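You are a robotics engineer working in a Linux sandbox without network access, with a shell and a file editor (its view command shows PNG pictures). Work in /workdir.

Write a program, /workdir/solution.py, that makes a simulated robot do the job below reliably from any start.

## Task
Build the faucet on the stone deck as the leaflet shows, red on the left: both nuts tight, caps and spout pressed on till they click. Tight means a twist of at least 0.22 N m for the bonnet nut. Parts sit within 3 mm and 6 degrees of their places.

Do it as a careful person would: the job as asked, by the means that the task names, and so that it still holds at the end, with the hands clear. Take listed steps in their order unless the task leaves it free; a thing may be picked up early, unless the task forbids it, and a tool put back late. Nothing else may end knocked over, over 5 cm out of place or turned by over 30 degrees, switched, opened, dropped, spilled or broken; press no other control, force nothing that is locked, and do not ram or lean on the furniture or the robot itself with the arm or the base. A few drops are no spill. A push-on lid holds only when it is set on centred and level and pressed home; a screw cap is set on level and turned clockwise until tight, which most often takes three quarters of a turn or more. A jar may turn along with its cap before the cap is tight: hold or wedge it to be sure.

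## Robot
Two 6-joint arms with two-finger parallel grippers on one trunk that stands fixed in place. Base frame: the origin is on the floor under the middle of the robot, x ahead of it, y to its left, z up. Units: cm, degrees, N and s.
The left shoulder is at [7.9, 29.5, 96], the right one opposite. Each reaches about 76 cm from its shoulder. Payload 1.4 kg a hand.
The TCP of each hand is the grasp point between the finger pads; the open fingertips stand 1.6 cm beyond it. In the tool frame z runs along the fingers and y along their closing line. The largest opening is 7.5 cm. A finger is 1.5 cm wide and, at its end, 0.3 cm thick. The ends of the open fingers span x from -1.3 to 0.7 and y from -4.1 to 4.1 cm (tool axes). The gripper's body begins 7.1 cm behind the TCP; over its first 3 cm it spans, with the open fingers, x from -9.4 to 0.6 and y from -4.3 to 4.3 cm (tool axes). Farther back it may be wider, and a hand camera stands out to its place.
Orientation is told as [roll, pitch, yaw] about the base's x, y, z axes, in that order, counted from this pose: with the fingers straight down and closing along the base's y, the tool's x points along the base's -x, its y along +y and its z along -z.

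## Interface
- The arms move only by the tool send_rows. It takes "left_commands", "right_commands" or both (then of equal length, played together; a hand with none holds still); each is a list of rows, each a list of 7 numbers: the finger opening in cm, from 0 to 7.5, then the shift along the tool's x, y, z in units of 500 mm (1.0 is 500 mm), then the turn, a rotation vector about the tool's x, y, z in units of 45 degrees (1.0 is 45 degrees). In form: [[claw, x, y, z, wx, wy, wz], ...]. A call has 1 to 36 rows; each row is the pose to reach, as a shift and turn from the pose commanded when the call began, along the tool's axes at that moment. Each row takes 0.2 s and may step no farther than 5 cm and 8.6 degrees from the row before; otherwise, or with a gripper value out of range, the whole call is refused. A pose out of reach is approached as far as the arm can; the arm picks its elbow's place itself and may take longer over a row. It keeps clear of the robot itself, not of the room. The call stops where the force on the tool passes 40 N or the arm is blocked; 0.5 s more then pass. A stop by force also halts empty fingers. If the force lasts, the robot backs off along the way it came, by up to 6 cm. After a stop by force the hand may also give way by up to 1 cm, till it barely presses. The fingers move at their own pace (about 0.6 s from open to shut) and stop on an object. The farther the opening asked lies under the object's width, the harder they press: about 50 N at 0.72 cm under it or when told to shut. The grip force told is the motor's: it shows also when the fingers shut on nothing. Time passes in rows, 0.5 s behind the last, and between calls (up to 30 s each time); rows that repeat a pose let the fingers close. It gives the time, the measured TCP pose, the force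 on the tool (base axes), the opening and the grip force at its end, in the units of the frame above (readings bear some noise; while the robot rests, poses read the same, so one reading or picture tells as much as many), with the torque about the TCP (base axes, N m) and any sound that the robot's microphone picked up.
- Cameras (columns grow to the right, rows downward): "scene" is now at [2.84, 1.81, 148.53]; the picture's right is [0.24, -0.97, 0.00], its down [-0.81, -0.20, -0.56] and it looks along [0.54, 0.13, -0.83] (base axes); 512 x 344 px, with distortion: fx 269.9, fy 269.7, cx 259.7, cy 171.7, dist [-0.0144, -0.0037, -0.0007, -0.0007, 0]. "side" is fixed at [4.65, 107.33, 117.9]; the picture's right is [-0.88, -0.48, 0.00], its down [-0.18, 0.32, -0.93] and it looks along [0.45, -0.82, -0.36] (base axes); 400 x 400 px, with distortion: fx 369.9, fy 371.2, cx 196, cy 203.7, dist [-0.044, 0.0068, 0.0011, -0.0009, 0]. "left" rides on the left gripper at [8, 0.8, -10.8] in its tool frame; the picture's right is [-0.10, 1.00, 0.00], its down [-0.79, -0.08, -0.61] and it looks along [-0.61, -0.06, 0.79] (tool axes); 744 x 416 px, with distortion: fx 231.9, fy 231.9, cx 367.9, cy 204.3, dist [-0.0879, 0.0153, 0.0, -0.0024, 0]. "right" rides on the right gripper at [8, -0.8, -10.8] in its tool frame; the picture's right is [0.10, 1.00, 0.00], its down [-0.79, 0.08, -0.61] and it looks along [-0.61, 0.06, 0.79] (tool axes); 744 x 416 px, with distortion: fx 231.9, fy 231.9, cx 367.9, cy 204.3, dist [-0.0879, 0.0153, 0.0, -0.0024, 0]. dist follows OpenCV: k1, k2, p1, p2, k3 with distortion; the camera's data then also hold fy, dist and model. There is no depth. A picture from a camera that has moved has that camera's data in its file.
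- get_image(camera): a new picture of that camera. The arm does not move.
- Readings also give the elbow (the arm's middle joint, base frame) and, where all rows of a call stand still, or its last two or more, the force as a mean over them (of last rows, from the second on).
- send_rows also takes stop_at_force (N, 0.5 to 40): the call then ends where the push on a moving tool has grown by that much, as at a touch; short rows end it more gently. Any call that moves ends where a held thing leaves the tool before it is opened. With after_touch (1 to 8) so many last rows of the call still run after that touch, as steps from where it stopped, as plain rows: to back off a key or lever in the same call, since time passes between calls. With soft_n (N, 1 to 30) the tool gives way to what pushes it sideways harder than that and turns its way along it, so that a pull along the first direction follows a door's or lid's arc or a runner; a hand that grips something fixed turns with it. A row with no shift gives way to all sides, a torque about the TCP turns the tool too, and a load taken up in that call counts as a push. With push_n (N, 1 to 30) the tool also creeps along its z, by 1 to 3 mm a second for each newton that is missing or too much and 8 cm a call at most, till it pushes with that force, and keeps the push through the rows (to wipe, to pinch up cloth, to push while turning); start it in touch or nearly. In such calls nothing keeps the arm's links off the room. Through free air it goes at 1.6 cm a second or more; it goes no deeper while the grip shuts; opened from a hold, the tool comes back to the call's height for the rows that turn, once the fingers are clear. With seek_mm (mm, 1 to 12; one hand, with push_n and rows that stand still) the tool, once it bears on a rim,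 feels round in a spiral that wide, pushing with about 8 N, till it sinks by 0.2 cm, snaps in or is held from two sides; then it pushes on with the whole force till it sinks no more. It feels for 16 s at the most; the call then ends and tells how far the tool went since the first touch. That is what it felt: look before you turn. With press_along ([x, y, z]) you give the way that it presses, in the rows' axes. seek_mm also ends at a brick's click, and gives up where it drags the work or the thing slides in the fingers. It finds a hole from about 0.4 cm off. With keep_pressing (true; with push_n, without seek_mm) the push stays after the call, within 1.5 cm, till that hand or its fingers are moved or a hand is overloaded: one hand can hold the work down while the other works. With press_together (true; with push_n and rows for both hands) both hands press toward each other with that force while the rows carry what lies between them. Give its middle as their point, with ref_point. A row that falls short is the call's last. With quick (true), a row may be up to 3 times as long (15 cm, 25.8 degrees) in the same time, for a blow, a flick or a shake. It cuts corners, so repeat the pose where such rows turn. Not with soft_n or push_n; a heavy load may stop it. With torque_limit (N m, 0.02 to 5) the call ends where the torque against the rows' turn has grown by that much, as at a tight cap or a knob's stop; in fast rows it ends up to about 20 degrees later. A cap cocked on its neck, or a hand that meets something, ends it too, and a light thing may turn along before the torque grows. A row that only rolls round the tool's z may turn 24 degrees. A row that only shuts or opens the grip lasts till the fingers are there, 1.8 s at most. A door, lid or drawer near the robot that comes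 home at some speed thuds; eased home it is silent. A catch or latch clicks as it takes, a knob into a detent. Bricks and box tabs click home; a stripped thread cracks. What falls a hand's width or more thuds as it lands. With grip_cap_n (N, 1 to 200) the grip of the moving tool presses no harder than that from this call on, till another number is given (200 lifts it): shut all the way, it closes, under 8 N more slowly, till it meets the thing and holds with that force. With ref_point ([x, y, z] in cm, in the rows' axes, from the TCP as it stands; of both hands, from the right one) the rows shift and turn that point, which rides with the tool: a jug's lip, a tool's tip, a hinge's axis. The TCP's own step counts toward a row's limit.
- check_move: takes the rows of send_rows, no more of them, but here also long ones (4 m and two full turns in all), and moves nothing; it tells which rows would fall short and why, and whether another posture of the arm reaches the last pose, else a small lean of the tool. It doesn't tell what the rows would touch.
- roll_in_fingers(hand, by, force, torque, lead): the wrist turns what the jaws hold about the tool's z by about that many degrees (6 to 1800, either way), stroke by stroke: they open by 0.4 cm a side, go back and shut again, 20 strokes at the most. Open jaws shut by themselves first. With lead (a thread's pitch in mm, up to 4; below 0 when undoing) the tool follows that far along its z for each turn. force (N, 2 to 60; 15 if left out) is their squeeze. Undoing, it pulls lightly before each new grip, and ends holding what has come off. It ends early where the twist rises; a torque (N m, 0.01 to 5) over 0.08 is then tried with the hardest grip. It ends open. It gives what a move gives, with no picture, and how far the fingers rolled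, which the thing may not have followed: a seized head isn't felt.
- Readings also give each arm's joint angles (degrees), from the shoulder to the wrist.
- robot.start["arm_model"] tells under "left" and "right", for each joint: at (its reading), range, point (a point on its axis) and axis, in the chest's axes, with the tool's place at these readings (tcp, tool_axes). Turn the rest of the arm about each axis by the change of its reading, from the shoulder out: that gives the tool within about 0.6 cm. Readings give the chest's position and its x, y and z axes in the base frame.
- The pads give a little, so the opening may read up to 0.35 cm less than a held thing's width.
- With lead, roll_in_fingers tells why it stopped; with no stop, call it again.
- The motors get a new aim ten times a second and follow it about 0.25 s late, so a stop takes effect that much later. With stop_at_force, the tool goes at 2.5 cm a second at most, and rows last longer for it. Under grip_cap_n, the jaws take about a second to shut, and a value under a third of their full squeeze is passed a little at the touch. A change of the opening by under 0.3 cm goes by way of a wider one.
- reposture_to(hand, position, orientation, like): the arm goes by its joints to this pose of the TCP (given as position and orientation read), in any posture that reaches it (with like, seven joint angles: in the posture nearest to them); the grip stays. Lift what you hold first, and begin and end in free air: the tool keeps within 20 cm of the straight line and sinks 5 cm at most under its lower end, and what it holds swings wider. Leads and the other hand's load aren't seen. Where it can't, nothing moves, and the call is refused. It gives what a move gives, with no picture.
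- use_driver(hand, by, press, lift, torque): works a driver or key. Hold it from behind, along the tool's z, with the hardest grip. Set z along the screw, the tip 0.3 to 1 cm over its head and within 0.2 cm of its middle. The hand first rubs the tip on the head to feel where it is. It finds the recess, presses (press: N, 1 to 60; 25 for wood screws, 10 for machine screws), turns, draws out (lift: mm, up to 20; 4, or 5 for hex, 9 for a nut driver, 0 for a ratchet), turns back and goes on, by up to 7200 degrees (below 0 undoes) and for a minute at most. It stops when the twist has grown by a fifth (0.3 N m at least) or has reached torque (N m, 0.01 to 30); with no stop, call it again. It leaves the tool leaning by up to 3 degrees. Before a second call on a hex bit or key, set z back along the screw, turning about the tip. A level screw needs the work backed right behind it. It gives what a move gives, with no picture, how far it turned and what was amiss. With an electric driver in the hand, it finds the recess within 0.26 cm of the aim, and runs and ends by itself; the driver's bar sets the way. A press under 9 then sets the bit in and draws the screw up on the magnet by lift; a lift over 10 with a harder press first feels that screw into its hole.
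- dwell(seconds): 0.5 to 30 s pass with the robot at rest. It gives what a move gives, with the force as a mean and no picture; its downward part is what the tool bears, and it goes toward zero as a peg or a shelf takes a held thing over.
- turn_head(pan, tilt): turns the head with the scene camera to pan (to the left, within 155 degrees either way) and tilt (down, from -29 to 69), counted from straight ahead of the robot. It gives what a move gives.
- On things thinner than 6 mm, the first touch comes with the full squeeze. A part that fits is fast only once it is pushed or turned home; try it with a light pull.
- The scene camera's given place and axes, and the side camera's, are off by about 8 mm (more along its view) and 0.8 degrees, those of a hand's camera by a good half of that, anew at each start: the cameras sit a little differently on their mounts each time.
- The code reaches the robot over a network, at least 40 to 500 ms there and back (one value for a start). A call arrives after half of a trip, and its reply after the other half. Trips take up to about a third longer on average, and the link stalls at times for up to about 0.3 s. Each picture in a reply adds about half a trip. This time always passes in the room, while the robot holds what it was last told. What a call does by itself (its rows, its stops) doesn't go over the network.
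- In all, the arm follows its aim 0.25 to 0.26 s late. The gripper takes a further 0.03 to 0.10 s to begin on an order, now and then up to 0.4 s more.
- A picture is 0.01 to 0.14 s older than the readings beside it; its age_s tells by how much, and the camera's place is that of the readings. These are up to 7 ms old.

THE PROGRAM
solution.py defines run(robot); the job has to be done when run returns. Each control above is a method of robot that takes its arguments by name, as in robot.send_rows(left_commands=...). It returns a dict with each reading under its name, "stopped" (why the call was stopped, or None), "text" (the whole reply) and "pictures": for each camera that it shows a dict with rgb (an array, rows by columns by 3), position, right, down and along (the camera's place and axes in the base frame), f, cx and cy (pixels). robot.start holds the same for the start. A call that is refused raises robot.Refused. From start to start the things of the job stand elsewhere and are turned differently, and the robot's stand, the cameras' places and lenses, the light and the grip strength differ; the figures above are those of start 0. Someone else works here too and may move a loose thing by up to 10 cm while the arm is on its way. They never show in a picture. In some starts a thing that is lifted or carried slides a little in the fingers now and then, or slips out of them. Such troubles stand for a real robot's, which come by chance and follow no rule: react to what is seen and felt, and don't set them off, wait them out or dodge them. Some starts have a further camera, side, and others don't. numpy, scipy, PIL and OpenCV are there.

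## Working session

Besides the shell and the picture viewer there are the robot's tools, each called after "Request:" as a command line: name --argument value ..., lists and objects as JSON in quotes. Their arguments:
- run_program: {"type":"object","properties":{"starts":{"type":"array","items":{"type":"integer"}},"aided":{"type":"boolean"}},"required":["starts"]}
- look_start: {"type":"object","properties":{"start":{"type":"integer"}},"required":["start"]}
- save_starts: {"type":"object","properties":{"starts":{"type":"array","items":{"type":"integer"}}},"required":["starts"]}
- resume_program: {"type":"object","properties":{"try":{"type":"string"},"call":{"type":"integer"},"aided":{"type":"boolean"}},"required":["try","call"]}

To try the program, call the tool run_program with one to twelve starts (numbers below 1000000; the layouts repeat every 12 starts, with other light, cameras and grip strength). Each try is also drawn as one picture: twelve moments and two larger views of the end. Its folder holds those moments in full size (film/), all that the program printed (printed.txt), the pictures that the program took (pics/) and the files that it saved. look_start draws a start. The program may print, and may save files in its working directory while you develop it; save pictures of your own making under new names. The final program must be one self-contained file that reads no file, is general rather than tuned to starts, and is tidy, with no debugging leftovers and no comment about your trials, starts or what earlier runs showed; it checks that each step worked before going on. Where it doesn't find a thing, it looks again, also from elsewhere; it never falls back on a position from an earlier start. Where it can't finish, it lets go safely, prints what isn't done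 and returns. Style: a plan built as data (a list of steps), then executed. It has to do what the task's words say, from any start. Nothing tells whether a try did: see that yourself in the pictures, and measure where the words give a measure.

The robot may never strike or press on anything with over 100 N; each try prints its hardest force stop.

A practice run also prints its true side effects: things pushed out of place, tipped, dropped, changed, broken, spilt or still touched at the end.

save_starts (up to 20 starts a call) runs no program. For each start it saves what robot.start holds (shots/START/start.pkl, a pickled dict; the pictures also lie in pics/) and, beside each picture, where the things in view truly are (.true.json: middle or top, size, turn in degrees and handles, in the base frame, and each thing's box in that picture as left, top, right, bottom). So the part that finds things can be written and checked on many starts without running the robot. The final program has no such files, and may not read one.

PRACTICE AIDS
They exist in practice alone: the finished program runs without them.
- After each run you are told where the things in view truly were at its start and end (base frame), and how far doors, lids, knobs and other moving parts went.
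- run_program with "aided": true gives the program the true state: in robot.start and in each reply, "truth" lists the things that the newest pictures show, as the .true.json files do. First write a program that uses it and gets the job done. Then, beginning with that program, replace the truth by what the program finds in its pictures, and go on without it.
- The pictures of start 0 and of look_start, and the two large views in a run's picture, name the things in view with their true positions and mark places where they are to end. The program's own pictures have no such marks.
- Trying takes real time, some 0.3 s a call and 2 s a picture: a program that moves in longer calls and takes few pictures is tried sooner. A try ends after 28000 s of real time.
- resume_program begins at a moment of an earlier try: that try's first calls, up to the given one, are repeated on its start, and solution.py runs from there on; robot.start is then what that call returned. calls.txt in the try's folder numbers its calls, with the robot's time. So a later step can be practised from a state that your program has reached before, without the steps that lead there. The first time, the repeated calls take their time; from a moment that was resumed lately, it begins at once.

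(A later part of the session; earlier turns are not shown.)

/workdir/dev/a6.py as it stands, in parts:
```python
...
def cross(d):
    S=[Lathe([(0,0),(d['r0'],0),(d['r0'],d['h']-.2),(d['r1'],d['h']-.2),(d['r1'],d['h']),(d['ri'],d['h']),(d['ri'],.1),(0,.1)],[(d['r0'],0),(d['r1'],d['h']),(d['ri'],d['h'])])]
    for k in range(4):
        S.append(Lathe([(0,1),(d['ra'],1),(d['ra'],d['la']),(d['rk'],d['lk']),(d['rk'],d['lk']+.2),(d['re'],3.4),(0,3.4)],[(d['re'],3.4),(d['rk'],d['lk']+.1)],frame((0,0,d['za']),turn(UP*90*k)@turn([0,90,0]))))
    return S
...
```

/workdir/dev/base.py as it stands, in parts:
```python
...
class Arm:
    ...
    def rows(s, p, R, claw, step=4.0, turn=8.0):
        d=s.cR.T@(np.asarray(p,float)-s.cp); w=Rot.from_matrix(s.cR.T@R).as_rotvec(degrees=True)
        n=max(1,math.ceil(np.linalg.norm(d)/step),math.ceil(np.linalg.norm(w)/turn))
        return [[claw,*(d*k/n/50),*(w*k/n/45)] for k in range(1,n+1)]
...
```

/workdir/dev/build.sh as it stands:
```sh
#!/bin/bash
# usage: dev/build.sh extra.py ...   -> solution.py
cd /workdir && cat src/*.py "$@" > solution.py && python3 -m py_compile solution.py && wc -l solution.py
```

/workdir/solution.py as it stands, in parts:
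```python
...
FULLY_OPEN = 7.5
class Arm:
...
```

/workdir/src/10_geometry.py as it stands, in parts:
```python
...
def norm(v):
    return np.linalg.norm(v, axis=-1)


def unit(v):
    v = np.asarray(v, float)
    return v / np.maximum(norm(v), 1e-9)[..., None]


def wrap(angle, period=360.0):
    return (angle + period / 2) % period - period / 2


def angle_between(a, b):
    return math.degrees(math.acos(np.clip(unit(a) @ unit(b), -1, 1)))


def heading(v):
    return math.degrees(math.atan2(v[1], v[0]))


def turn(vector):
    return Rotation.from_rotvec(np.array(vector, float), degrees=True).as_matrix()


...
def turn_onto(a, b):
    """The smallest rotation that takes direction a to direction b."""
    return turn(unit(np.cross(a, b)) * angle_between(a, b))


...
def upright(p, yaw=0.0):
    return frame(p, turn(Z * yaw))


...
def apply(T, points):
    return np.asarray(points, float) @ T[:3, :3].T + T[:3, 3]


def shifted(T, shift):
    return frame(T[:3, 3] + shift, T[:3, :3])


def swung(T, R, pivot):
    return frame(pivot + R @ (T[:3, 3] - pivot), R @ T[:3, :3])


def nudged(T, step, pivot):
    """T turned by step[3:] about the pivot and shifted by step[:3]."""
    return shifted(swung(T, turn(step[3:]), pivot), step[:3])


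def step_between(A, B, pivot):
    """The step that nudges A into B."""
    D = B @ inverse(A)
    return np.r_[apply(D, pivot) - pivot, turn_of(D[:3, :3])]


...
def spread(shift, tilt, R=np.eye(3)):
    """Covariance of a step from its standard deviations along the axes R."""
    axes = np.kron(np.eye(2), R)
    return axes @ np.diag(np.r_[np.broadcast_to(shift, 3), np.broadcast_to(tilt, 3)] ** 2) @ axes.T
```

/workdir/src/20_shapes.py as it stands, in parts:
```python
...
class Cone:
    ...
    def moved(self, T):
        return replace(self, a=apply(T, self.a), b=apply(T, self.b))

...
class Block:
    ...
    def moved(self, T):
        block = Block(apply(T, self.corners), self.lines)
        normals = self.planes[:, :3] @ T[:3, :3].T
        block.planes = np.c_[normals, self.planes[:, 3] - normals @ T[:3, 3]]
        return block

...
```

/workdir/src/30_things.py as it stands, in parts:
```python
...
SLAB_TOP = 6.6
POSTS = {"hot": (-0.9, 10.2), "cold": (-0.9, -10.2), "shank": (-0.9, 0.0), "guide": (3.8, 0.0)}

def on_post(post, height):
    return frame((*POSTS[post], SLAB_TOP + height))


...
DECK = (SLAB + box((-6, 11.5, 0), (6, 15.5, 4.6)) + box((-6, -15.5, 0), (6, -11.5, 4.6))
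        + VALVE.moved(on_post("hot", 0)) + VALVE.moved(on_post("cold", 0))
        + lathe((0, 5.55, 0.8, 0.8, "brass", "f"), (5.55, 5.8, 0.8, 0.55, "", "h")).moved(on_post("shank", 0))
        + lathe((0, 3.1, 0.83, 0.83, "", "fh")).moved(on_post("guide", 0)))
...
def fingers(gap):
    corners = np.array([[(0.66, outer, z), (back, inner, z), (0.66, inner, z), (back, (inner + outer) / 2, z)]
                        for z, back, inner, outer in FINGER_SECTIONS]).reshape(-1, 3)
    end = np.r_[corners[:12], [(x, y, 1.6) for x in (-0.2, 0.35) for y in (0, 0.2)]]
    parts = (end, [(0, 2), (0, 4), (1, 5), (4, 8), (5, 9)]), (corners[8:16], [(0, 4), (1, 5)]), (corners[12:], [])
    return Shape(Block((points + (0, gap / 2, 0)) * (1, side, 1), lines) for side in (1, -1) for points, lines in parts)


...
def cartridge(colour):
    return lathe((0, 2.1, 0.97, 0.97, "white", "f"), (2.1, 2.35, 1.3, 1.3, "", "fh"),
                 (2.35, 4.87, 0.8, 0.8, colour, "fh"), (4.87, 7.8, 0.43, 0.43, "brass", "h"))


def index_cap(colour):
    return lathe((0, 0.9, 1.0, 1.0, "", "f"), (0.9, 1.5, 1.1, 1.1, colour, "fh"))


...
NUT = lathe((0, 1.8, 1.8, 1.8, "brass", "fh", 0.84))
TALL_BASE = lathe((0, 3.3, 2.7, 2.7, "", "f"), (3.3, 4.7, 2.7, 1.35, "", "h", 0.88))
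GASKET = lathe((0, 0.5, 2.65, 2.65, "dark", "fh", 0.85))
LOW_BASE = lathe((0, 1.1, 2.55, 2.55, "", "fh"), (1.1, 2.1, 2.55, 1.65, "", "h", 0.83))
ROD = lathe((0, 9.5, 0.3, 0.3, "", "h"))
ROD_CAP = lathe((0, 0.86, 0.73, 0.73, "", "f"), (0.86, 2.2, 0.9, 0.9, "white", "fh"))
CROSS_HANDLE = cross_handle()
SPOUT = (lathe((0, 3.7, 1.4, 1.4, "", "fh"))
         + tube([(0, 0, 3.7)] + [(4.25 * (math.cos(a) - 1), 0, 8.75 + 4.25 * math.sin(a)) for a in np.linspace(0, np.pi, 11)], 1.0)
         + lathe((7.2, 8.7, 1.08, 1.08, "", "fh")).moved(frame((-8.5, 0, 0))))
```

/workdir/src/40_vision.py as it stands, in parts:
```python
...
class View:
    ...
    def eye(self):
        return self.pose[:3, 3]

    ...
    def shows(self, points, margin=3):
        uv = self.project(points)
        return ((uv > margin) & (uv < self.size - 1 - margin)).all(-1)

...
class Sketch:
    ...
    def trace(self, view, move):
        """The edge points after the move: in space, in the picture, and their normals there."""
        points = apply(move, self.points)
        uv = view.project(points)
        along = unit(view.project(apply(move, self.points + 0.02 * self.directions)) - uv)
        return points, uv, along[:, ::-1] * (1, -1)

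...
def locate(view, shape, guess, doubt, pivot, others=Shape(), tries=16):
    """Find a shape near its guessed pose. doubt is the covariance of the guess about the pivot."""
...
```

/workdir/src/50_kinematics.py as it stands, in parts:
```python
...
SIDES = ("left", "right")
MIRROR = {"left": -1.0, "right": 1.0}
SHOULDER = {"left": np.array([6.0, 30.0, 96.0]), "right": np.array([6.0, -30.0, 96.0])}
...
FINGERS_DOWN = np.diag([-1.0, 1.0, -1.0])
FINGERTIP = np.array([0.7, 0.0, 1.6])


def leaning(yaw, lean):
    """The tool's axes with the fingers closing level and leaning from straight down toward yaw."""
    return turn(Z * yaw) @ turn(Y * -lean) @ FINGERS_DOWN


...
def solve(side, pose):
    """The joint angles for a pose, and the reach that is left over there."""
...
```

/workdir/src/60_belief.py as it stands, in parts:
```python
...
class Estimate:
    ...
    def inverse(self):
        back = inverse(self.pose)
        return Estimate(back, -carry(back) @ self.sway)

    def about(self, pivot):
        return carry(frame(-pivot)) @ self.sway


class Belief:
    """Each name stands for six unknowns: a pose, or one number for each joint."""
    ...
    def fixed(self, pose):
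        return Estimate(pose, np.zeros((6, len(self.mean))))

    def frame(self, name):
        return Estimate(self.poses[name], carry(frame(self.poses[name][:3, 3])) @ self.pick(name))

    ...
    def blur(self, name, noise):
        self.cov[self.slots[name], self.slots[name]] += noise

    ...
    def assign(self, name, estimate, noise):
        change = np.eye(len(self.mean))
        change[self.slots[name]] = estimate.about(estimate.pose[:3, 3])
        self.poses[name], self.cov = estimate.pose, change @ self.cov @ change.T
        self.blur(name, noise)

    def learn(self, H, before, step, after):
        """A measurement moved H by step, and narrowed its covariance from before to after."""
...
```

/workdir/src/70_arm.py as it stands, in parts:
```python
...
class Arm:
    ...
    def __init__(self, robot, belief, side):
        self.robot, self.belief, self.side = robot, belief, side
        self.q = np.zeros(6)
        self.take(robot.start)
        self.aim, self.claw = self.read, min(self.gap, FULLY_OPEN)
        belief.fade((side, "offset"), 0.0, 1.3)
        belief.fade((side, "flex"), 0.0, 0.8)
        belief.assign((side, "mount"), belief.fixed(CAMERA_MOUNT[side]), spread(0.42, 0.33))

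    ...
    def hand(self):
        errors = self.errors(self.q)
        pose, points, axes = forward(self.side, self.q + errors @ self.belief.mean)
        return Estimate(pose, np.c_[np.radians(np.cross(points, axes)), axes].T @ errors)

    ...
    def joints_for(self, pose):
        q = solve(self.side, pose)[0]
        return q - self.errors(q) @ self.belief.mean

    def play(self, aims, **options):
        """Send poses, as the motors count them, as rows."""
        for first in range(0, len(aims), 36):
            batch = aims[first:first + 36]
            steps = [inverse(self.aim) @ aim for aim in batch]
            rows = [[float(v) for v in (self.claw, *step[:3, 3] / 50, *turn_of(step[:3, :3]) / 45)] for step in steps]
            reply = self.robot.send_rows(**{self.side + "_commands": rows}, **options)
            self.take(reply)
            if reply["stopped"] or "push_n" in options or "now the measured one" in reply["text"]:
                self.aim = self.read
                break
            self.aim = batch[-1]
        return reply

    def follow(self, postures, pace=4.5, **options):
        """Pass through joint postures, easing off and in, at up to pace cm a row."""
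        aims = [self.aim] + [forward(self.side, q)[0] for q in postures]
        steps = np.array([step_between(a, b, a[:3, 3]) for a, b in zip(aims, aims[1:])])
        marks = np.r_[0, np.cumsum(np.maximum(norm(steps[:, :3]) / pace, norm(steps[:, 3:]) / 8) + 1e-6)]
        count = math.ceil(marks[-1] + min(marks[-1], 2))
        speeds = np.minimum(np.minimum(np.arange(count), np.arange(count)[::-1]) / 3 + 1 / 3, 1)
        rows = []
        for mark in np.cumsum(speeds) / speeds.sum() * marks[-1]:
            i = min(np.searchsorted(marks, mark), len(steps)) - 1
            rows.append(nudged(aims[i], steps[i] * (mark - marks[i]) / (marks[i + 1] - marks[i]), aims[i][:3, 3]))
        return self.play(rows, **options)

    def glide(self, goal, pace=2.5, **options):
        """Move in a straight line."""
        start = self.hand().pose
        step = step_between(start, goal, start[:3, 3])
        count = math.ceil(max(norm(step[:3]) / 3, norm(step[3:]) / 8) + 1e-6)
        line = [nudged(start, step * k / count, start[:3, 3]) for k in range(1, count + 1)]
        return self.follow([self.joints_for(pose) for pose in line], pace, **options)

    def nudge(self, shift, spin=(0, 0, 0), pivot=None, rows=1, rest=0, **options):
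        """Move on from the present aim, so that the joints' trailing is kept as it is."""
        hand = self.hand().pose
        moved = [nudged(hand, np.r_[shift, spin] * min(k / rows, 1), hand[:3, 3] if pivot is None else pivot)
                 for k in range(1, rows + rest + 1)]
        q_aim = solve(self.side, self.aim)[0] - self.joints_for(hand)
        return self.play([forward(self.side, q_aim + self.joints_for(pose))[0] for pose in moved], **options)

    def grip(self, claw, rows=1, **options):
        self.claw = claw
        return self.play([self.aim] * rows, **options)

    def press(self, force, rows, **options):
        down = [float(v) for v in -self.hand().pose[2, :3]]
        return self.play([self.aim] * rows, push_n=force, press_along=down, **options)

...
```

```bash
cd /workdir && python3 - <<'E'
s=open('src/50_kinematics.py').read()
s=s.replace('''FINGERTIP = np.array([0.7, 0.0, 1.6])
''','''FINGERTIP, PAD = np.array([0.7, 0.0, 1.6]), np.array([0.0, 0.0, 0.7])
CAMERA_MOUNT = {side: upright((0, 0, 0), -5.6 * MIRROR[side]) @ frame((8.06, 0, -10.78), turn(Y * -37.73) @ turn(Z * 90))
                for side in SIDES}
''')
open('src/50_kinematics.py','w').write(s)
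E
cat > dev/xrig.py <<'E'


import pickle, time
np.set_printoptions(precision=2, suppress=True, linewidth=200)


@dataclass
class Thing:
    name: str
    shape: Shape
    height: float
    width: float = 0.0
    tip: float = 0.0
    holder: object = None
    seat: np.ndarray = None


def make_things():
    return {t.name: t for t in [
        Thing("faucet deck", DECK, 12.4),
        Thing("red cartridge", cartridge("red"), 7.8, 1.6, 2.8), Thing("blue cartridge", cartridge("blue"), 7.8, 1.6, 2.8),
        Thing("bonnet nut 1", NUT, 1.8, 3.7, 0.4), Thing("bonnet nut 2", NUT, 1.8, 3.7, 0.4),
        Thing("tall handle base 1", TALL_BASE, 4.7, 5.4, 1.2), Thing("tall handle base 2", TALL_BASE, 4.7, 5.4, 1.2),
        Thing("cross handle 1", CROSS_HANDLE, 2.2, 2.4, 0.7), Thing("cross handle 2", CROSS_HANDLE, 2.2, 2.4, 0.7),
        Thing("red index cap", index_cap("red"), 1.5, 2.2, 0.4), Thing("blue index cap", index_cap("blue"), 1.5, 2.2, 0.4),
        Thing("spout gasket", GASKET, 0.5, 5.5, -0.3), Thing("low spout base", LOW_BASE, 2.1, 5.3, 0.2),
        Thing("lift rod", ROD, 9.5, 0.6, 6.5), Thing("white rod cap", ROD_CAP, 2.2, 1.8, 0.7),
        Thing("gooseneck spout", SPOUT, 14.0, 2.0, 7.0)]}


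class Spy:
    """dev: counts calls, keeps truth and pictures"""
    def __init__(self, robot):
        self._r, self.start, self.Refused, self.calls, self.truth, self.pic, self.last = robot, robot.start, robot.Refused, 0, None, None, robot.start
    def __getattr__(self, name):
        f = getattr(self._r, name)
        def call(**kw):
            r = f(**kw); self.calls += 1
            if name == "get_image": self.truth, self.pic = r.get("truth"), r["pictures"][kw["camera"]]
            else: self.last = r
            return r
        return call


def extra(reply):
    return [l for l in reply["text"].split("\n") if l and not l.startswith(("left", "right", "chest", "head", "time", "stops so"))]


class Rig:
    def __init__(self, robot):
        self.robot, self.things = Spy(robot), make_things()
        self.belief = Belief([(s, n) for s in SIDES for n in Arm.UNKNOWNS] + list(self.things))
        self.arms = {s: Arm(self.robot, self.belief, s) for s in SIDES}
        self.deck = self.things["faucet deck"]; self.log = []

    def from_truth(self):
        tr = sorted(self.robot.start["truth"], key=lambda t: -t["centre"][1]); seen = {}
        for t in tr:
            n = t["name"]
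            if n not in self.things: seen[n] = seen.get(n, 0) + 1; n += f" {seen[n]}"
            T = upright((*t["centre"][:2], t["centre"][2] - self.things[n].height / 2), t["yaw"] + 90)
            if "goose" in n: T = T @ frame((4.05, 0, 0))
            self.belief.assign(n, self.belief.fixed(T), spread(0.03, 0.1) if "deck" in n else spread((0.3, 0.3, 0.05), (1, 1, 2) if t["tilt"] < 2 else 6))

    def estimate(self, thing):
        if thing.holder is None: return self.belief.frame(thing.name)
        base = thing.holder.hand() if isinstance(thing.holder, Arm) else self.estimate(thing.holder)
        return base @ self.belief.frame(thing.name)

    def pose(self, thing):
        return self.estimate(thing).pose

    def calibrate(self, arm, view):
        mount = self.belief.frame((arm.side, "mount")); view.pose = mount.pose
        H = -mount.about(view.eye); before = H @ self.belief.cov @ H.T + spread(0.02, 0.05)
        match = locate(view, fingers(arm.gap), np.eye(4), before, view.eye, tries=8)
        if match.score > 0.5: self.belief.learn(H, before, step_between(np.eye(4), match.pose, view.eye), match.spread)
        return match.score

    def observe(self, arm, view, thing, tries=10, least=0.4):
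        camera, estimate = arm.camera(), self.estimate(thing); view.pose = camera.pose
        pivot = apply(estimate.pose, Z * thing.height / 2)
        H = estimate.about(pivot) - camera.about(pivot); range_ = norm(pivot - view.eye)
        ray = turn_onto(Z, pivot - view.eye)
        noise = spread(np.array([0.001, 0.001, 0.002]) * range_, 0.1, ray) if thing is self.deck else spread(np.array([0.002, 0.002, 0.012]) * range_, 1.0, ray)
        before = H @ self.belief.cov @ H.T + noise
        others = fingers(arm.gap).moved(arm.hand().pose); shape = thing.shape
        for o in self.things.values():
            if o is thing or o.name not in self.belief.poses: continue
            if o.holder is thing: shape = shape + o.shape.moved(self.belief.poses[o.name])
            elif norm(self.pose(o)[:3, 3] - view.eye) < range_ + 8 and (o is self.deck or view.shows(self.pose(o)[:3, 3], -50)): others = others + o.shape.moved(self.pose(o))
        match = locate(view, shape, estimate.pose, before, pivot, others, tries)
        step = step_between(estimate.pose, match.pose, pivot)
        if match.score > least: self.belief.learn(H, before, step, match.spread)
        print(f"   saw {thing.name} {match.score:.2f} step", step, "sd", np.sqrt(np.diag(before))[:3], "->", np.sqrt(np.diag(match.spread))[:3])
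        return match

    def look(self, arm, *things, tag=""):
        view = arm.look()
        if arm.gap > 4 and np.trace(self.belief.cov[self.belief.slots[arm.side, "mount"]][:, self.belief.slots[arm.side, "mount"]][:3, :3]) > 0.003: self.calibrate(arm, view)
        for thing in things: self.observe(arm, view, thing)
        self.log.append(dict(tag=tag, side=arm.side, pic=self.robot.pic, truth=self.robot.truth, cam=arm.camera().pose, hand=arm.hand().pose, gap=arm.gap, q=arm.q,
                             poses={t.name: self.pose(t) for t in self.things.values() if t.name in self.belief.poses}, names=[t.name for t in things], call=self.robot.calls))
        for thing in things:
            if thing is not self.deck: self.tell(thing)
        return view

    def true(self, thing):
        c = apply(self.pose(thing), (-4.05 if "goose" in thing.name else 0, 0, thing.height / 2))
        ts = [t for t in self.robot.truth or [] if thing.name.startswith(t["name"])]
        return (min(ts, key=lambda t: norm(np.array(t["centre"]) - c)) if ts else None), c

    def tell(self, thing):
        t, c = self.true(thing)
        if t:
            D = inverse(self.pose(self.deck)); T = self.pose(thing)
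            print(f"   TRUE {thing.name} deck-frame centre", apply(D, t["centre"]), "foot", round(t["foot_top_z"][0] - 74 - SLAB_TOP, 2), "tilt", t["tilt"], "yaw", t["yaw"], "| belief err", c - t["centre"], "tilt %.1f" % angle_between(T[:3, 2], Z))

    def grasp_pose(self, thing, yaw, lean):
        R = leaning(yaw, lean); T = self.pose(thing)
        pad = apply(T, Z * (thing.tip + (R @ (PAD - FINGERTIP))[2]))
        return frame(pad - R @ PAD, R)

    def travel(self, arm, goal, height=97.0):
        start = arm.hand().pose
        up = [shifted(p, Z * max(height - p[2, 3], 0)) for p in (start, goal)]
        line = lambda A, B, n: [nudged(A, step_between(A, B, A[:3, 3]) * k / n, A[:3, 3]) for k in range(1, n + 1)]
        qa, qb = arm.joints_for(up[0]), arm.joints_for(up[1])
        qs = [arm.joints_for(p) for p in line(start, up[0], 3)] + list(np.linspace(qa, qb, 9)[1:]) + [arm.joints_for(p) for p in line(up[1], goal, 3)]
        r = arm.follow(qs)
        if extra(r) or r["stopped"]: print("travel:", extra(r))

    def creep(self, arm, point_of, goal_of, steps, **options):
        """come down in steps, mending the miss each time"""
        for rise in steps:
            r = arm.nudge(goal_of() + Z * rise - point_of(), rows=2, **options)
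            if r["stopped"]: print("creep:", extra(r)); break
        print("   crept, miss", goal_of() + Z * rise - point_of())

    def pick(self, arm, thing, yaw, lean, force=None):
        arm.claw = min(thing.width + 2.5, FULLY_OPEN)
        G = lambda: self.grasp_pose(thing, yaw, lean)
        over = thing.height - thing.tip + 1.5
        self.travel(arm, shifted(G(), Z * (over + 4))); self.look(arm, thing, tag="hover")
        arm.glide(shifted(G(), Z * 1.5)); self.look(arm, thing, tag="near")
        self.creep(arm, lambda: arm.hand().pose[:3, 3], lambda: G()[:3, 3], (0.7, 0.3, 0))
        self.look(arm, thing, tag="at")
        r = arm.grip(0.0, 1, **({"grip_cap_n": force} if force else {})); print("grip", arm.gap, r[arm.side + "_gripper_force"], extra(r))
        held = arm.hand().inverse() @ self.estimate(thing)
        self.belief.assign(thing.name, held, spread((0.07, 0.3, 0.07), 1.5)); thing.holder = arm
        held = self.belief.frame(thing.name); p = apply(held.pose, Z * (thing.tip + 1)); H = held.about(p)[[1, 3]]
        axis = held.pose[:3, 2]; H[1] = np.cross(axis, Y) @ held.about(p)[3:]
        before = H @ self.belief.cov @ H.T + np.diag([0.02, 0.5]) ** 2
        self.belief.learn(H, before, np.array([-p[1], -np.degrees(axis[1])]), np.zeros((2, 2)))
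        print("   centred by", -p[1], -np.degrees(axis[1]))
        arm.glide(shifted(arm.hand().pose, Z * 4)); self.look(arm, thing, tag="held")

    def hand_for(self, arm, thing, T, yaw):
        """hand pose with the held thing's foot and axis as T's, the hand turned toward yaw"""
        held = self.belief.poses[thing.name]; H = T @ inverse(held)
        return swung(H, turn(T[:3, 2] * wrap(yaw - heading(np.cross(H[:3, 1], Z)))), T[:3, 3])

    def present(self, arm, thing, post, mouth, yaw):
        M = lambda: self.pose(self.deck) @ on_post(post, mouth)
        self.travel(arm, shifted(self.hand_for(arm, thing, M(), yaw), Z * 4), height=max(97, arm.hand().pose[2, 3]))
        self.look(arm, self.deck, thing, tag="over")
        arm.glide(shifted(self.hand_for(arm, thing, M(), yaw), Z * 1.4), 1.0)
        self.look(arm, self.deck, thing, tag="over2")
        return M

    def foot(self, thing):
        return self.pose(thing)[:3, 3]

    def release(self, arm, thing, post, height, yaw=0):
        arm.grip(min(thing.width + 1.5, FULLY_OPEN), 1)
        thing.holder = self.deck; self.belief.assign(thing.name, self.belief.fixed(on_post(post, height) @ upright((0, 0, 0), yaw)), spread(0.02, 0.3))

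    def save(self, name="log.pkl"):
        pickle.dump(self.log, open(name, "wb"))

    def checkpoint(self, tag):
        state = (self.belief.mean, self.belief.cov, self.belief.poses, {n: (getattr(t.holder, "side", None) or getattr(t.holder, "name", None)) for n, t in self.things.items()},
                 {s: (a.aim, a.claw, a.q, a.read, a.gap) for s, a in self.arms.items()})
        pickle.dump(state, open(f"state_{tag}.pkl", "wb")); print("CHECKPOINT", tag, "after call", self.robot.calls); self.save()

    def restore(self, path):
        self.belief.mean, self.belief.cov, self.belief.poses, holders, arms = pickle.load(open(path, "rb"))
        for n, h in holders.items(): self.things[n].holder = self.arms.get(h) or self.things.get(h)
        for s, a in self.arms.items(): a.aim, a.claw, a.q, a.read, a.gap = arms[s]


def bearing(side, p):
    return heading(np.asarray(p)[:3] - SHOULDER[side])


def warm_up(rig, arm):
    D = rig.pose(rig.deck); post = "hot" if arm.side == "left" else "cold"
    for dy, lean, dyaw in ((4, 15, 20), (0, 30, -20), (0, 40, 5)):
        p = apply(D, (-5, POSTS[post][1] + dy * np.sign(POSTS[post][1]), 19)); R = leaning(bearing(arm.side, p) + dyaw, lean)
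        while solve(arm.side, frame(p, R))[1] < 1.5: p = p - 0.5 * unit((p - SHOULDER[arm.side]) * (1, 1, 0))
        rig.travel(arm, frame(p, R), 90); view = arm.look(); rig.calibrate(arm, view); rig.observe(arm, view, rig.deck, 40, 0.6)
E
cat > dev/x2.py <<'E'


def run(robot):
    rig = Rig(robot); rig.from_truth(); arm = rig.arms["left"]; T = rig.things
    # things hidden at the start
    warm_up(rig, arm)
    part = T["red cartridge"]
    if part.name not in rig.belief.poses: print("not seen"); return
    rig.pick(arm, part, bearing("left", rig.foot(part)), 35)
    rig.checkpoint("held")
    yaw = bearing("left", apply(rig.pose(rig.deck), (*POSTS["hot"], 0)))
    M = rig.present(arm, part, "hot", 2.1, yaw)
    out, across = turn(Z * yaw)[:, :2].T
    for d in [(0, 0), (0.25, 0), (-0.25, 0), (0, 0.25), (0, 0)]:
        off = d[0] * out + d[1] * across; print("=== offset", d)
        rig.creep(arm, lambda: rig.foot(part), lambda: M()[:3, 3] + off, (0.9, 0.6, 0.3))
        rig.look(arm, rig.deck, part, tag="mouth"); t0 = rig.robot.last["time"]
        r = arm.press(10, 5, seek_mm=4); print("SEEK", r["time"] - t0, r["stopped"], extra(r), "foot", rig.foot(part) - M()[:3, 3], arm.force, arm.gap)
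        rig.look(arm, rig.deck, tag="in"); rig.tell(part)
        if d == (0, 0) and len(rig.log) > 14: break
        arm.nudge(Z * (M()[2, 3] + 2.2 - rig.foot(part)[2]), rows=4); print("   lifted", rig.foot(part) - M()[:3, 3], arm.force)
        rig.belief.blur(part.name, spread(0.15, 2)); rig.look(arm, rig.deck, part, tag="out")
        arm.glide(shifted(rig.hand_for(arm, part, M(), yaw), Z * 1.4 + off), 1.0)
    rig.release(arm, part, "hot", 0); arm.glide(shifted(arm.hand().pose, Z * 7)); rig.look(arm, rig.deck, tag="done"); rig.tell(part)
    rig.checkpoint("cart")
    print("\n" * 1500)
E
dev/build.sh dev/xrig.py dev/x2.py && python3 - <<'E'
import pickle
for s in range(12): print(s,[k for k in pickle.load(open(f'/workdir/shots/{s}/start.pkl','rb')).keys()][-4:]); break
E
python3 -c "
import pickle
log,_=pickle.load(open('/workdir/runs/007_start10/log.pkl','rb')); print(log[0][6][:2])"
```

```text
1015 solution.py
0 ['chest axes', 'head pan, tilt', 'pictures', 'arm_model']
[{'name': 'faucet deck', 'centre': [52.5, 17.6, 80.2], 'size': [32.0, 13.0, 12.4], 'yaw': -85.0, 'tilt': 0, 'foot_top_z': [74.0, 86.4]}, {'name': 'red cartridge', 'centre': [50.1, 63.2, 77.9], 'size': [2.6, 2.6, 7.8], 'yaw': 125.0, 'tilt': 0, 'foot_top_z': [74.0, 81.8]}]
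```

Request:
run_program --starts '[10]' --aided true

```text
start 10: the program ran to its end; ended at 148 s after 66 calls; force stops 0; side effects: none; picture: runs/009_start10/film.png
truly, at the start (base frame, cm): faucet deck middle [52.5, 17.6, 80.2], turned -85.0 degrees; red cartridge middle [50.1, 63.2, 77.9], turned 125.0 degrees; tall handle base middle [36.9, 28.0, 76.3], turned 0.0 degrees; cross handle middle [63.6, 45.7, 75.3], turned 30.0 degrees; blue cartridge middle [29.3, -33.2, 77.9], turned -51.0 degrees; tall handle base middle [35.8, 18.8, 76.3], turned 9.0 degrees; cross handle middle [33.1, 5.7, 75.1], turned -53.0 degrees; spout gasket middle [55.0, 53.5, 75.5], turned -90.0 degrees; low spout base middle [39.1, 53.9, 75.4], turned 12.0 degrees; lift rod middle [40.5, -22.5, 79.1], turned -90.0 degrees; bonnet nut middle [45.6, 39.4, 75.3], turned -75.0 degrees; red index cap middle [32.3, 63.7, 74.8], turned -54.0 degrees; bonnet nut middle [47.4, -13.1, 75.3], turned -7.0 degrees; blue index cap middle [42.0, -18.9, 75.1], turned 76.0 degrees; gooseneck spout middle [52.3, -22.0, 81.4], turned -90.0 degrees; white rod cap middle [44.1, -32.5, 75.1], turned 162.0 degrees
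truly, at the end (base frame, cm): faucet deck middle [52.5, 17.6, 80.2], turned -85.0 degrees; red cartridge middle [50.6, 27.7, 84.5], turned 86.0 degrees; tall handle base middle [36.9, 28.0, 76.3], turned 0.0 degrees; cross handle middle [63.6, 45.7, 75.3], turned 30.0 degrees; blue cartridge middle [29.3, -33.2, 77.9], turned -51.0 degrees; tall handle base middle [35.8, 18.8, 76.3], turned 9.0 degrees; cross handle middle [33.1, 5.7, 75.1], turned -53.0 degrees; spout gasket middle [55.0, 53.5, 75.5], turned -90.0 degrees; low spout base middle [39.1, 53.9, 75.4], turned 12.0 degrees; lift rod middle [40.5, -22.5, 79.1], turned -90.0 degrees; bonnet nut middle [45.6, 39.4, 75.3], turned -75.0 degrees; red index cap middle [32.3, 63.7, 74.8], turned -54.0 degrees; bonnet nut middle [47.4, -13.1, 75.3], turned -7.0 degrees; blue index cap middle [42.0, -18.9, 75.1], turned 76.0 degrees; gooseneck spout middle [52.3, -22.0, 81.4], turned -90.0 degrees; white rod cap middle [44.1, -32.5, 75.1], turned 162.0 degrees
 -0.04  0.33]
   saw faucet deck 0.80 step [-0.03 -0.09 -0.05  0.03  0.05 -0.12] sd [0.09 0.09 0.1 ] -> [0.02 0.01 0.02]
   saw red cartridge 0.63 step [-0.01  0.    0.01  0.06 -0.08  0.02] sd [0.2  0.04 0.09] -> [0.04 0.01 0.02]
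   TRUE red cartridge deck-frame centre [-1.32 10.25 12.71] foot 2.1 tilt 3 yaw 85.0 | belief err [ 0.41  0.01 -0.1 ] tilt 3.7
SEEK 19.10000000000001 None ['the left tool went since the first touch: [-0.27, 0.07, -0.02]'] foot [-0.01  0.16 -2.25] [ 4.7  0.5 10.1] 1.56
   saw faucet deck 0.78 step [-0.1   0.11 -0.17  0.15  0.27 -0.01] sd [0.1  0.09 0.11] -> [0.02 0.01 0.01]
   TRUE red cartridge deck-frame centre [-1.12 10.14 10.51] foot -0.0 tilt 3 yaw 86.0 | belief err [ 0.32  0.1  -0.01] tilt 1.9
   saw faucet deck 0.78 step [ 0.02 -0.01  0.08  0.01 -0.09 -0.07] sd [0.11 0.1  0.12] -> [0.02 0.01 0.02]
   TRUE red cartridge deck-frame centre [-1.01 10.23 10.51] foot -0.0 tilt 0 yaw 86.0 | belief err [ 0.12 -0.02 -0.01] tilt 0.0
CHECKPOINT cart after call 66
```

```bash
cd /workdir && grep -v '^$' runs/009*/printed.txt | cut -c1-330
```

```text
   saw faucet deck 0.82 step [-0.15 -0.36 -0.03 -0.98  1.    0.52] sd [1.47 1.27 1.43] -> [0.02 0.02 0.03]
   saw faucet deck 0.78 step [-0.02 -0.18  0.12 -0.21 -0.09 -0.3 ] sd [0.18 0.15 0.17] -> [0.03 0.02 0.03]
   saw faucet deck 0.79 step [ 0.04  0.14 -0.17  0.16  0.12  0.09] sd [0.16 0.13 0.17] -> [0.02 0.01 0.02]
   saw red cartridge 0.74 step [ 0.35  0.07  0.38  1.29 -2.03 -0.05] sd [0.36 0.35 0.3 ] -> [0.07 0.05 0.1 ]
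   TRUE red cartridge deck-frame centre [ 1.57 45.63  3.9 ] foot -6.6 tilt 0 yaw 125.0 | belief err [0.22 0.01 0.01] tilt 0.9
   saw red cartridge 0.67 step [-0.06 -0.08  0.12  1.55 -1.59  0.11] sd [0.21 0.17 0.21] -> [0.05 0.04 0.03]
   TRUE red cartridge deck-frame centre [ 1.57 45.63  3.91] foot -6.6 tilt 0 yaw 125.0 | belief err [ 0.15 -0.05  0.01] tilt 1.6
   crept, miss [-0.09 -0.09 -0.17]
   saw red cartridge 0.66 step [-0.09 -0.04 -0.01  1.25 -1.42  0.01] sd [0.17 0.13 0.12] -> [0.04 0.03 0.02]
   TRUE red cartridge deck-frame centre [ 1.57 45.63  3.9 ] foot -6.6 tilt 0 yaw 125.0 | belief err [ 0.12 -0.07  0.01] tilt 2.2
grip 1.56 50.0 []
   centred by -0.011494304290581505 -0.12688715680669257
   saw red cartridge 0.70 step [ 0.19  0.13  0.08 -0.95  1.1  -0.13] sd [0.18 0.13 0.12] -> [0.04 0.03 0.02]
   TRUE red cartridge deck-frame centre [ 1.57 45.63  7.21] foot -3.3 tilt 0 yaw 125.0 | belief err [0.23 0.09 0.24] tilt 0.6
CHECKPOINT held after call 17
   saw faucet deck 0.77 step [-0.01  0.13 -0.09  0.04  0.13  0.09] sd [0.13 0.12 0.13] -> [0.02 0.01 0.02]
   saw red cartridge 0.63 step [ 0.08 -0.01 -0.03  0.03  0.04 -0.02] sd [0.19 0.04 0.09] -> [0.05 0.01 0.02]
   TRUE red cartridge deck-frame centre [-1.25 10.05 16.7 ] foot 6.2 tilt 1 yaw 85.0 | belief err [0.29 0.04 0.04] tilt 0.7
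   saw faucet deck 0.81 step [-0.01  0.11 -0.05 -0.    0.07  0.06] sd [0.09 0.09 0.1 ] -> [0.02 0.01 0.02]
   saw red cartridge 0.64 step [ 0.03 -0.01 -0.01 -0.05 -0.21 -0.01] sd [0.18 0.04 0.08] -> [0.04 0.01 0.02]
   TRUE red cartridge deck-frame centre [-1.25 10.05 14.2 ] foot 3.6 tilt 1 yaw 85.0 | belief err [ 0.28  0.05 -0.02] tilt 0.5
=== offset (0, 0)
   crept, miss [-0.02 -0.    0.02]
   saw faucet deck 0.79 step [-0.03 -0.06 -0.02 -0.03  0.06 -0.16] sd [0.08 0.07 0.08] -> [0.02 0.01 0.02]
   saw red cartridge 0.66 step [ 0.04 -0.01 -0.02 -0.01  0.55  0.07] sd [0.17 0.04 0.08] -> [0.05 0.01 0.02]
   TRUE red cartridge deck-frame centre [-0.93 10.22 12.9 ] foot 2.4 tilt 1 yaw 85.0 | belief err [0.25 0.05 0.02] tilt 0.6
SEEK 19.3 None ['the left tool went since the first touch: [0.04, -0.03, 0.01]'] foot [ 0.06  0.   -2.17] [-0.7  0.6  9.4] 1.56
   saw faucet deck 0.80 step [ 0.02 -0.01 -0.04  0.04  0.09 -0.02] sd [0.08 0.08 0.09] -> [0.01 0.01 0.01]
   TRUE red cartridge deck-frame centre [-0.93 10.12 10.51] foot -0.0 tilt 2 yaw 85.0 | belief err [ 0.27  0.09 -0.01] tilt 1.1
   lifted [ 0.77 -0.05  1.92] [ 0.8  0.9 -4. ]
   saw faucet deck 0.82 step [-0.03 -0.03  0.03  0.01  0.02 -0.08] sd [0.09 0.09 0.1 ] -> [0.02 0.01 0.02]
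   saw red cartridge 0.62 step [ 0.02 -0.01  0.   -0.09 -0.66  0.01] sd [0.26 0.21 0.17] -> [0.05 0.01 0.02]
   TRUE red cartridge deck-frame centre [-0.44 10.07 14.41] foot 3.9 tilt 1 yaw 85.0 | belief err [0.25 0.07 0.04] tilt 0.6
=== offset (0.25, 0)
   crept, miss [ 0.02 -0.04  0.02]
   saw faucet deck 0.80 step [-0.03  0.06 -0.06  0.03  0.07  0.  ] sd [0.08 0.08 0.09] -> [0.01 0.01 0.02]
   saw red cartridge 0.66 step [ 0.02 -0.   -0.02  0.03  0.84  0.23] sd [0.2  0.04 0.09] -> [0.05 0.01 0.02]
   TRUE red cartridge deck-frame centre [-0.84 10.01 12.91] foot 2.4 tilt 1 yaw 85.0 | belief err [0.31 0.12 0.05] tilt 0.2
SEEK 8.800000000000004 stopped in row 5 (left hand): it sank and bears again, or is held from two sides; the commanded pose is now the measured one ['the left tool went since the first touch: [-0.06, -0.07, -2.0]', 'stopped in row 5 (left hand): it sank and bears again, or is held from two sides; the commanded pose is now the me
   saw faucet deck 0.82 step [ 0.02 -0.03  0.01 -0.03  0.03 -0.06] sd [0.08 0.07 0.08] -> [0.01 0.01 0.01]
   TRUE red cartridge deck-frame centre [-0.94 10.02 10.51] foot -0.1 tilt 3 yaw 85.0 | belief err [0.29 0.09 0.01] tilt 2.1
   lifted [ 0.26 -0.06  1.77] [ 0.2  0.5 -4.3]
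   saw faucet deck 0.81 step [-0.01 -0.03  0.06 -0.06 -0.04 -0.07] sd [0.1  0.09 0.1 ] -> [0.02 0.01 0.02]
   saw red cartridge 0.64 step [-0.    0.    0.01 -0.01 -0.44  0.  ] sd [0.27 0.21 0.17] -> [0.04 0.01 0.02]
   TRUE red cartridge deck-frame centre [-0.84 10.01 14.31] foot 3.7 tilt 3 yaw 85.0 | belief err [0.24 0.07 0.01] tilt 2.1
=== offset (-0.25, 0)
   crept, miss [-0.07  0.01 -0.17]
   saw faucet deck 0.75 step [ 0.02  0.17 -0.01 -0.04  0.02  0.21] sd [0.08 0.08 0.09] -> [0.02 0.01 0.02]
   saw red cartridge 0.66 step [-0.01  0.   -0.    0.1   0.86  0.33] sd [0.2  0.04 0.09] -> [0.05 0.01 0.03]
   TRUE red cartridge deck-frame centre [-1.25  9.94 13.11] foot 2.5 tilt 2 yaw 85.0 | belief err [ 0.31  0.13 -0.01] tilt 1.4
SEEK 19.599999999999994 None ['the left tool went since the first touch: [0.03, 0.0, -0.01]'] foot [ 0.05 -0.14 -2.2 ] [-0.5  1.5  7.8] 1.56
   saw faucet deck 0.80 step [-0.15 -0.19 -0.06 -0.09  0.18 -0.34] sd [0.09 0.09 0.1 ] -> [0.01 0.01 0.01]
   TRUE red cartridge deck-frame centre [-1.04 10.02 10.51] foot -0.0 tilt 2 yaw 86.0 | belief err [ 0.33  0.09 -0.01] tilt 1.6
   lifted [ 0.02 -0.5   1.45] [ 0.7 -0.3 -4.1]
   saw faucet deck 0.82 step [ 0.07  0.07  0.08 -0.05 -0.1   0.09] sd [0.1  0.09 0.1 ] -> [0.02 0.01 0.02]
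   saw red cartridge 0.65 step [ 0.04 -0.   -0.03  0.16  1.35  0.03] sd [0.27 0.21 0.17] -> [0.05 0.01 0.02]
   TRUE red cartridge deck-frame centre [-1.29  9.54 13.91] foot 3.4 tilt 2 yaw 85.0 | belief err [0.34 0.07 0.01] tilt 1.7
=== offset (0, 0.25)
   crept, miss [-0.25 -0.01 -0.19]
   saw faucet deck 0.78 step [ 0.04  0.19 -0.04  0.02  0.03  0.17] sd [0.1  0.09 0.1 ] -> [0.02 0.01 0.02]
   saw red cartridge 0.63 step [ 0.03 -0.01 -0.02  0.01  0.77  0.23] sd [0.2  0.05 0.09] -> [0.05 0.01 0.02]
   TRUE red cartridge deck-frame centre [-0.72 10.3  13.11] foot 2.6 tilt 2 yaw 84.0 | belief err [ 0.31  0.07 -0.  ] tilt 2.3
SEEK 19.599999999999994 None ['the left tool went since the first touch: [-0.22, 0.09, -0.01]'] foot [ 0.05  0.18 -2.23] [2.6 0.3 9. ] 1.56
   saw faucet deck 0.76 step [-0.05  0.23 -0.16  0.19  0.21  0.17] sd [0.1  0.09 0.11] -> [0.02 0.01 0.01]
   TRUE red cartridge deck-frame centre [-1.11 10.34 10.51] foot -0.1 tilt 3 yaw 82.0 | belief err [0.32 0.05 0.02] tilt 3.5
   lifted [-0.75  0.33  0.96] [ 0.  -0.9 -4.4]
   saw faucet deck 0.80 step [ 0.07  0.08  0.1  -0.03 -0.11  0.1 ] sd [0.1  0.09 0.1 ] -> [0.02 0.02 0.02]
   saw red cartridge 0.61 step [ 0.03 -0.01 -0.02  0.2   0.95 -0.03] sd [0.27 0.21 0.17] -> [0.05 0.01 0.02]
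   TRUE red cartridge deck-frame centre [-1.99 10.61 13.41] foot 2.8 tilt 2 yaw 83.0 | belief err [ 0.33  0.09 -0.01] tilt 2.9
=== offset (0, 0)
   crept, miss [ 0.4  -0.04  0.33]
   saw faucet deck 0.80 step [-0.03 -0.09 -0.05  0.03  0.05 -0.12] sd [0.09 0.09 0.1 ] -> [0.02 0.01 0.02]
   saw red cartridge 0.63 step [-0.01  0.    0.01  0.06 -0.08  0.02] sd [0.2  0.04 0.09] -> [0.04 0.01 0.02]
   TRUE red cartridge deck-frame centre [-1.32 10.25 12.71] foot 2.1 tilt 3 yaw 85.0 | belief err [ 0.41  0.01 -0.1 ] tilt 3.7
SEEK 19.10000000000001 None ['the left tool went since the first touch: [-0.27, 0.07, -0.02]'] foot [-0.01  0.16 -2.25] [ 4.7  0.5 10.1] 1.56
   saw faucet deck 0.78 step [-0.1   0.11 -0.17  0.15  0.27 -0.01] sd [0.1  0.09 0.11] -> [0.02 0.01 0.01]
   TRUE red cartridge deck-frame centre [-1.12 10.14 10.51] foot -0.0 tilt 3 yaw 86.0 | belief err [ 0.32  0.1  -0.01] tilt 1.9
   saw faucet deck 0.78 step [ 0.02 -0.01  0.08  0.01 -0.09 -0.07] sd [0.11 0.1  0.12] -> [0.02 0.01 0.02]
   TRUE red cartridge deck-frame centre [-1.01 10.23 10.51] foot -0.0 tilt 0 yaw 86.0 | belief err [ 0.12 -0.02 -0.01] tilt 0.0
CHECKPOINT cart after call 66
```

```bash
cd /workdir
python3 - <<'E'
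s=open('src/70_arm.py').read()
s=s.replace('''            if reply["stopped"] or "push_n" in options or "now the measured one" in reply["text"]:
                self.aim = self.read
                break
            self.aim = batch[-1]
''','''            cut_short = "now the measured one" in reply["text"]
            self.aim = self.read if cut_short or self.aim_lost and "push_n" not in options and self.moves(rows) else batch[-1]
            if cut_short:
                self.aim_lost = False
                break
            if "push_n" in options:
                self.aim, self.aim_lost = shifted(batch[-1], self.read[:3, 3] - batch[-1][:3, 3]), True
            elif self.moves(rows):
                self.aim_lost = False
''').replace('''    def follow(self''','''    @staticmethod
    def moves(rows):
        return norm(np.array(rows[-1][1:4])) * 50 > 1.5

    def follow(self''').replace('''        self.aim, self.claw = self.read, min(self.gap, FULLY_OPEN)
''','''        self.aim, self.aim_lost, self.claw = self.read, False, min(self.gap, FULLY_OPEN)
''')
open('src/70_arm.py','w').write(s)
s=open('src/30_things.py').read()
s=s.replace('(-0.9, 10.2), "cold": (-0.9, -10.2), "shank": (-0.9, 0.0)','(-1.0, 10.2), "cold": (-1.0, -10.2), "shank": (-1.0, 0.0)')
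open('src/30_things.py','w').write(s)
s=open('dev/xrig.py').read()
s=s.replace('''        tr = sorted(self.robot.start["truth"], key=lambda t: -t["centre"][1]); seen = {}''','''        tr = sorted(tr or self.robot.start["truth"], key=lambda t: -t["centre"][1]); seen = {}''').replace('def from_truth(self):','def from_truth(self, tr=None):')
s=s.replace('''            self.belief.assign(n, self.belief.fixed(T)''','''            if n not in self.belief.poses: self.belief.assign(n, self.belief.fixed(T)''')
s+='''

def all_truth(start):
    import json, glob
    th = {}
    for f in glob.glob(f"/workdir/shots/{start}/pics/*.true.json"):
        for t in json.load(open(f))["things"]: th[t["name"], tuple(t["centre"])] = t
    return list(th.values())
'''
open('dev/xrig.py','w').write(s)
E
cat > dev/x3.py <<'E'


def run(robot):
    rig = Rig(robot); rig.restore("/workdir/runs/009_start10/state_cart.pkl"); rig.from_truth(all_truth(10)); arm = rig.arms["left"]; T = rig.things
    arm.aim = arm.read
    rig.belief.poses["red cartridge"] = on_post("hot", 0)
    part = T["bonnet nut 1"]
    rig.pick(arm, part, bearing("left", rig.foot(part)), 35)
    yaw = bearing("left", apply(rig.pose(rig.deck), (*POSTS["hot"], 0)))
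    M = rig.present(arm, part, "hot", 7.8, yaw + 40)
    at = lambda h: (rig.pose(rig.deck) @ on_post("hot", h))[:3, 3]
    rig.creep(arm, lambda: rig.foot(part), lambda: at(0), (8.4, 7.8, 7.0, 6.3, 5.7, 5.2))
    rig.look(arm, rig.deck, part, tag="mouth")
    r = arm.press(6, 20); print("PRESS", r["stopped"], extra(r), "foot", rig.foot(part) - at(0), arm.force, arm.gap)
    rig.look(arm, rig.deck, tag="in"); rig.tell(part)
    if rig.foot(part)[2] - at(0)[2] > 4:
        r = arm.press(8, 5, seek_mm=4); print("SEEK", r["stopped"], extra(r), "foot", rig.foot(part) - at(0), arm.force, arm.gap)
        rig.look(arm, rig.deck, tag="in"); rig.tell(part)
    rig.checkpoint("nut_on")
    for stroke in range(7):
        for k in range(4):
            h0 = heading(arm.read[:3, 1])
            r = arm.nudge((0, 0, 0), Z * -20, at(2), rows=4, rest=1)
            print(" turn %.1f" % wrap(heading(arm.read[:3, 1]) - h0), "F", arm.force, "T", arm.torque, "gap", arm.gap, "foot", rig.foot(part) - at(0), r["stopped"], extra(r))
            if abs(arm.torque[2]) > 0.6: break
        rig.look(arm, rig.deck, tag="turned"); rig.tell(part)
        if abs(arm.torque[2]) > 0.6: break
        arm.grip(5.2); z = rig.foot(part)[2]
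        arm.nudge((0, 0, 0), Z * 80, at(2), rows=12, rest=1)
        arm.nudge((at(0) - rig.foot(part)) * (1, 1, 0)); arm.grip(0.0)
        rig.checkpoint(f"stroke{stroke}")
    rig.checkpoint("tight")
    print("\n" * 1500)
E
dev/build.sh dev/xrig.py dev/x3.py
```

```text
1039 solution.py
```

Request:
resume_program --try "009_start10" --call 66 --aided true

```text
start 10: the program ran to its end; ended at 279 s after 87 calls; force stops 0; side effects: fa nut hot is still touched; picture: runs/010_start10/film.png
truly, at the start (base frame, cm): faucet deck middle [52.5, 17.6, 80.2], turned -85.0 degrees; red cartridge middle [50.1, 63.2, 77.9], turned 125.0 degrees; tall handle base middle [36.9, 28.0, 76.3], turned 0.0 degrees; cross handle middle [63.6, 45.7, 75.3], turned 30.0 degrees; blue cartridge middle [29.3, -33.2, 77.9], turned -51.0 degrees; tall handle base middle [35.8, 18.8, 76.3], turned 9.0 degrees; cross handle middle [33.1, 5.7, 75.1], turned -53.0 degrees; spout gasket middle [55.0, 53.5, 75.5], turned -90.0 degrees; low spout base middle [39.1, 53.9, 75.4], turned 12.0 degrees; lift rod middle [40.5, -22.5, 79.1], turned -90.0 degrees; bonnet nut middle [45.6, 39.4, 75.3], turned -75.0 degrees; red index cap middle [32.3, 63.7, 74.8], turned -54.0 degrees; bonnet nut middle [47.4, -13.1, 75.3], turned -7.0 degrees; blue index cap middle [42.0, -18.9, 75.1], turned 76.0 degrees; gooseneck spout middle [52.3, -22.0, 81.4], turned -90.0 degrees; white rod cap middle [44.1, -32.5, 75.1], turned 162.0 degrees
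truly, at the end (base frame, cm): faucet deck middle [52.5, 17.6, 80.2], turned -85.0 degrees; red cartridge middle [50.6, 27.7, 84.5], turned 86.0 degrees; tall handle base middle [36.9, 28.0, 76.3], turned 0.0 degrees; cross handle middle [63.5, 45.8, 75.2], turned 28.0 degrees; blue cartridge middle [29.3, -33.2, 77.9], turned -51.0 degrees; tall handle base middle [35.8, 18.8, 76.3], turned 9.0 degrees; cross handle middle [33.1, 5.7, 75.1], turned -53.0 degrees; spout gasket middle [55.3, 53.8, 75.5], turned -90.0 degrees; low spout base middle [39.4, 54.1, 75.4], turned 12.0 degrees; lift rod middle [40.5, -22.5, 79.1], turned -90.0 degrees; bonnet nut middle [50.6, 27.6, 82.9], turned 129.0 degrees; red index cap middle [32.3, 63.7, 74.8], turned -54.0 degrees; bonnet nut middle [47.4, -13.1, 75.3], turned -7.0 degrees; blue index cap middle [42.0, -18.9, 75.1], turned 76.0 degrees; gooseneck spout middle [52.3, -22.0, 81.4], turned -90.0 degrees; white rod cap middle [44.1, -32.5, 75.1], turned 162.0 degrees
.36  0.25  0.09] gap 3.56 foot [ 0.05 -0.19  1.56] None []
   saw faucet deck 0.71 step [-0.04 -0.04  0.02 -0.14  0.06 -0.34] sd [0.1  0.1  0.11] -> [0.01 0.02 0.02]
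   TRUE bonnet nut 1 deck-frame centre [-1.05 10.13  8.9 ] foot 1.4 tilt 0 yaw -154.0 | belief err [ 0.22 -0.1   0.17] tilt 0.8
CHECKPOINT stroke5 after call 78
 turn -18.1 F [ 4.8 -0.8  2.2] T [-0.23 -0.26  0.1 ] gap 3.68 foot [0.01 0.16 1.57] None []
 turn -20.1 F [ 4.2 -0.7  4.1] T [-0.2   0.18  0.12] gap 3.68 foot [0.02 0.08 1.53] None []
 turn -19.6 F [-2.8 -0.2 -4.6] T [-0.41  0.08  0.16] gap 3.68 foot [ 0.08 -0.09  1.62] None []
 turn -19.9 F [-4.7 -0.7 -3.6] T [-0.42  0.29  0.12] gap 3.68 foot [ 0.06 -0.08  1.6 ] None []
   saw faucet deck 0.71 step [-0.02  0.02  0.06 -0.1   0.02 -0.23] sd [0.1  0.1  0.11] -> [0.01 0.02 0.02]
   TRUE bonnet nut 1 deck-frame centre [-1.05 10.13  8.9 ] foot 1.4 tilt 0 yaw 129.0 | belief err [ 0.2  -0.06  0.19] tilt 1.4
CHECKPOINT stroke6 after call 87
CHECKPOINT tight after call 87
```

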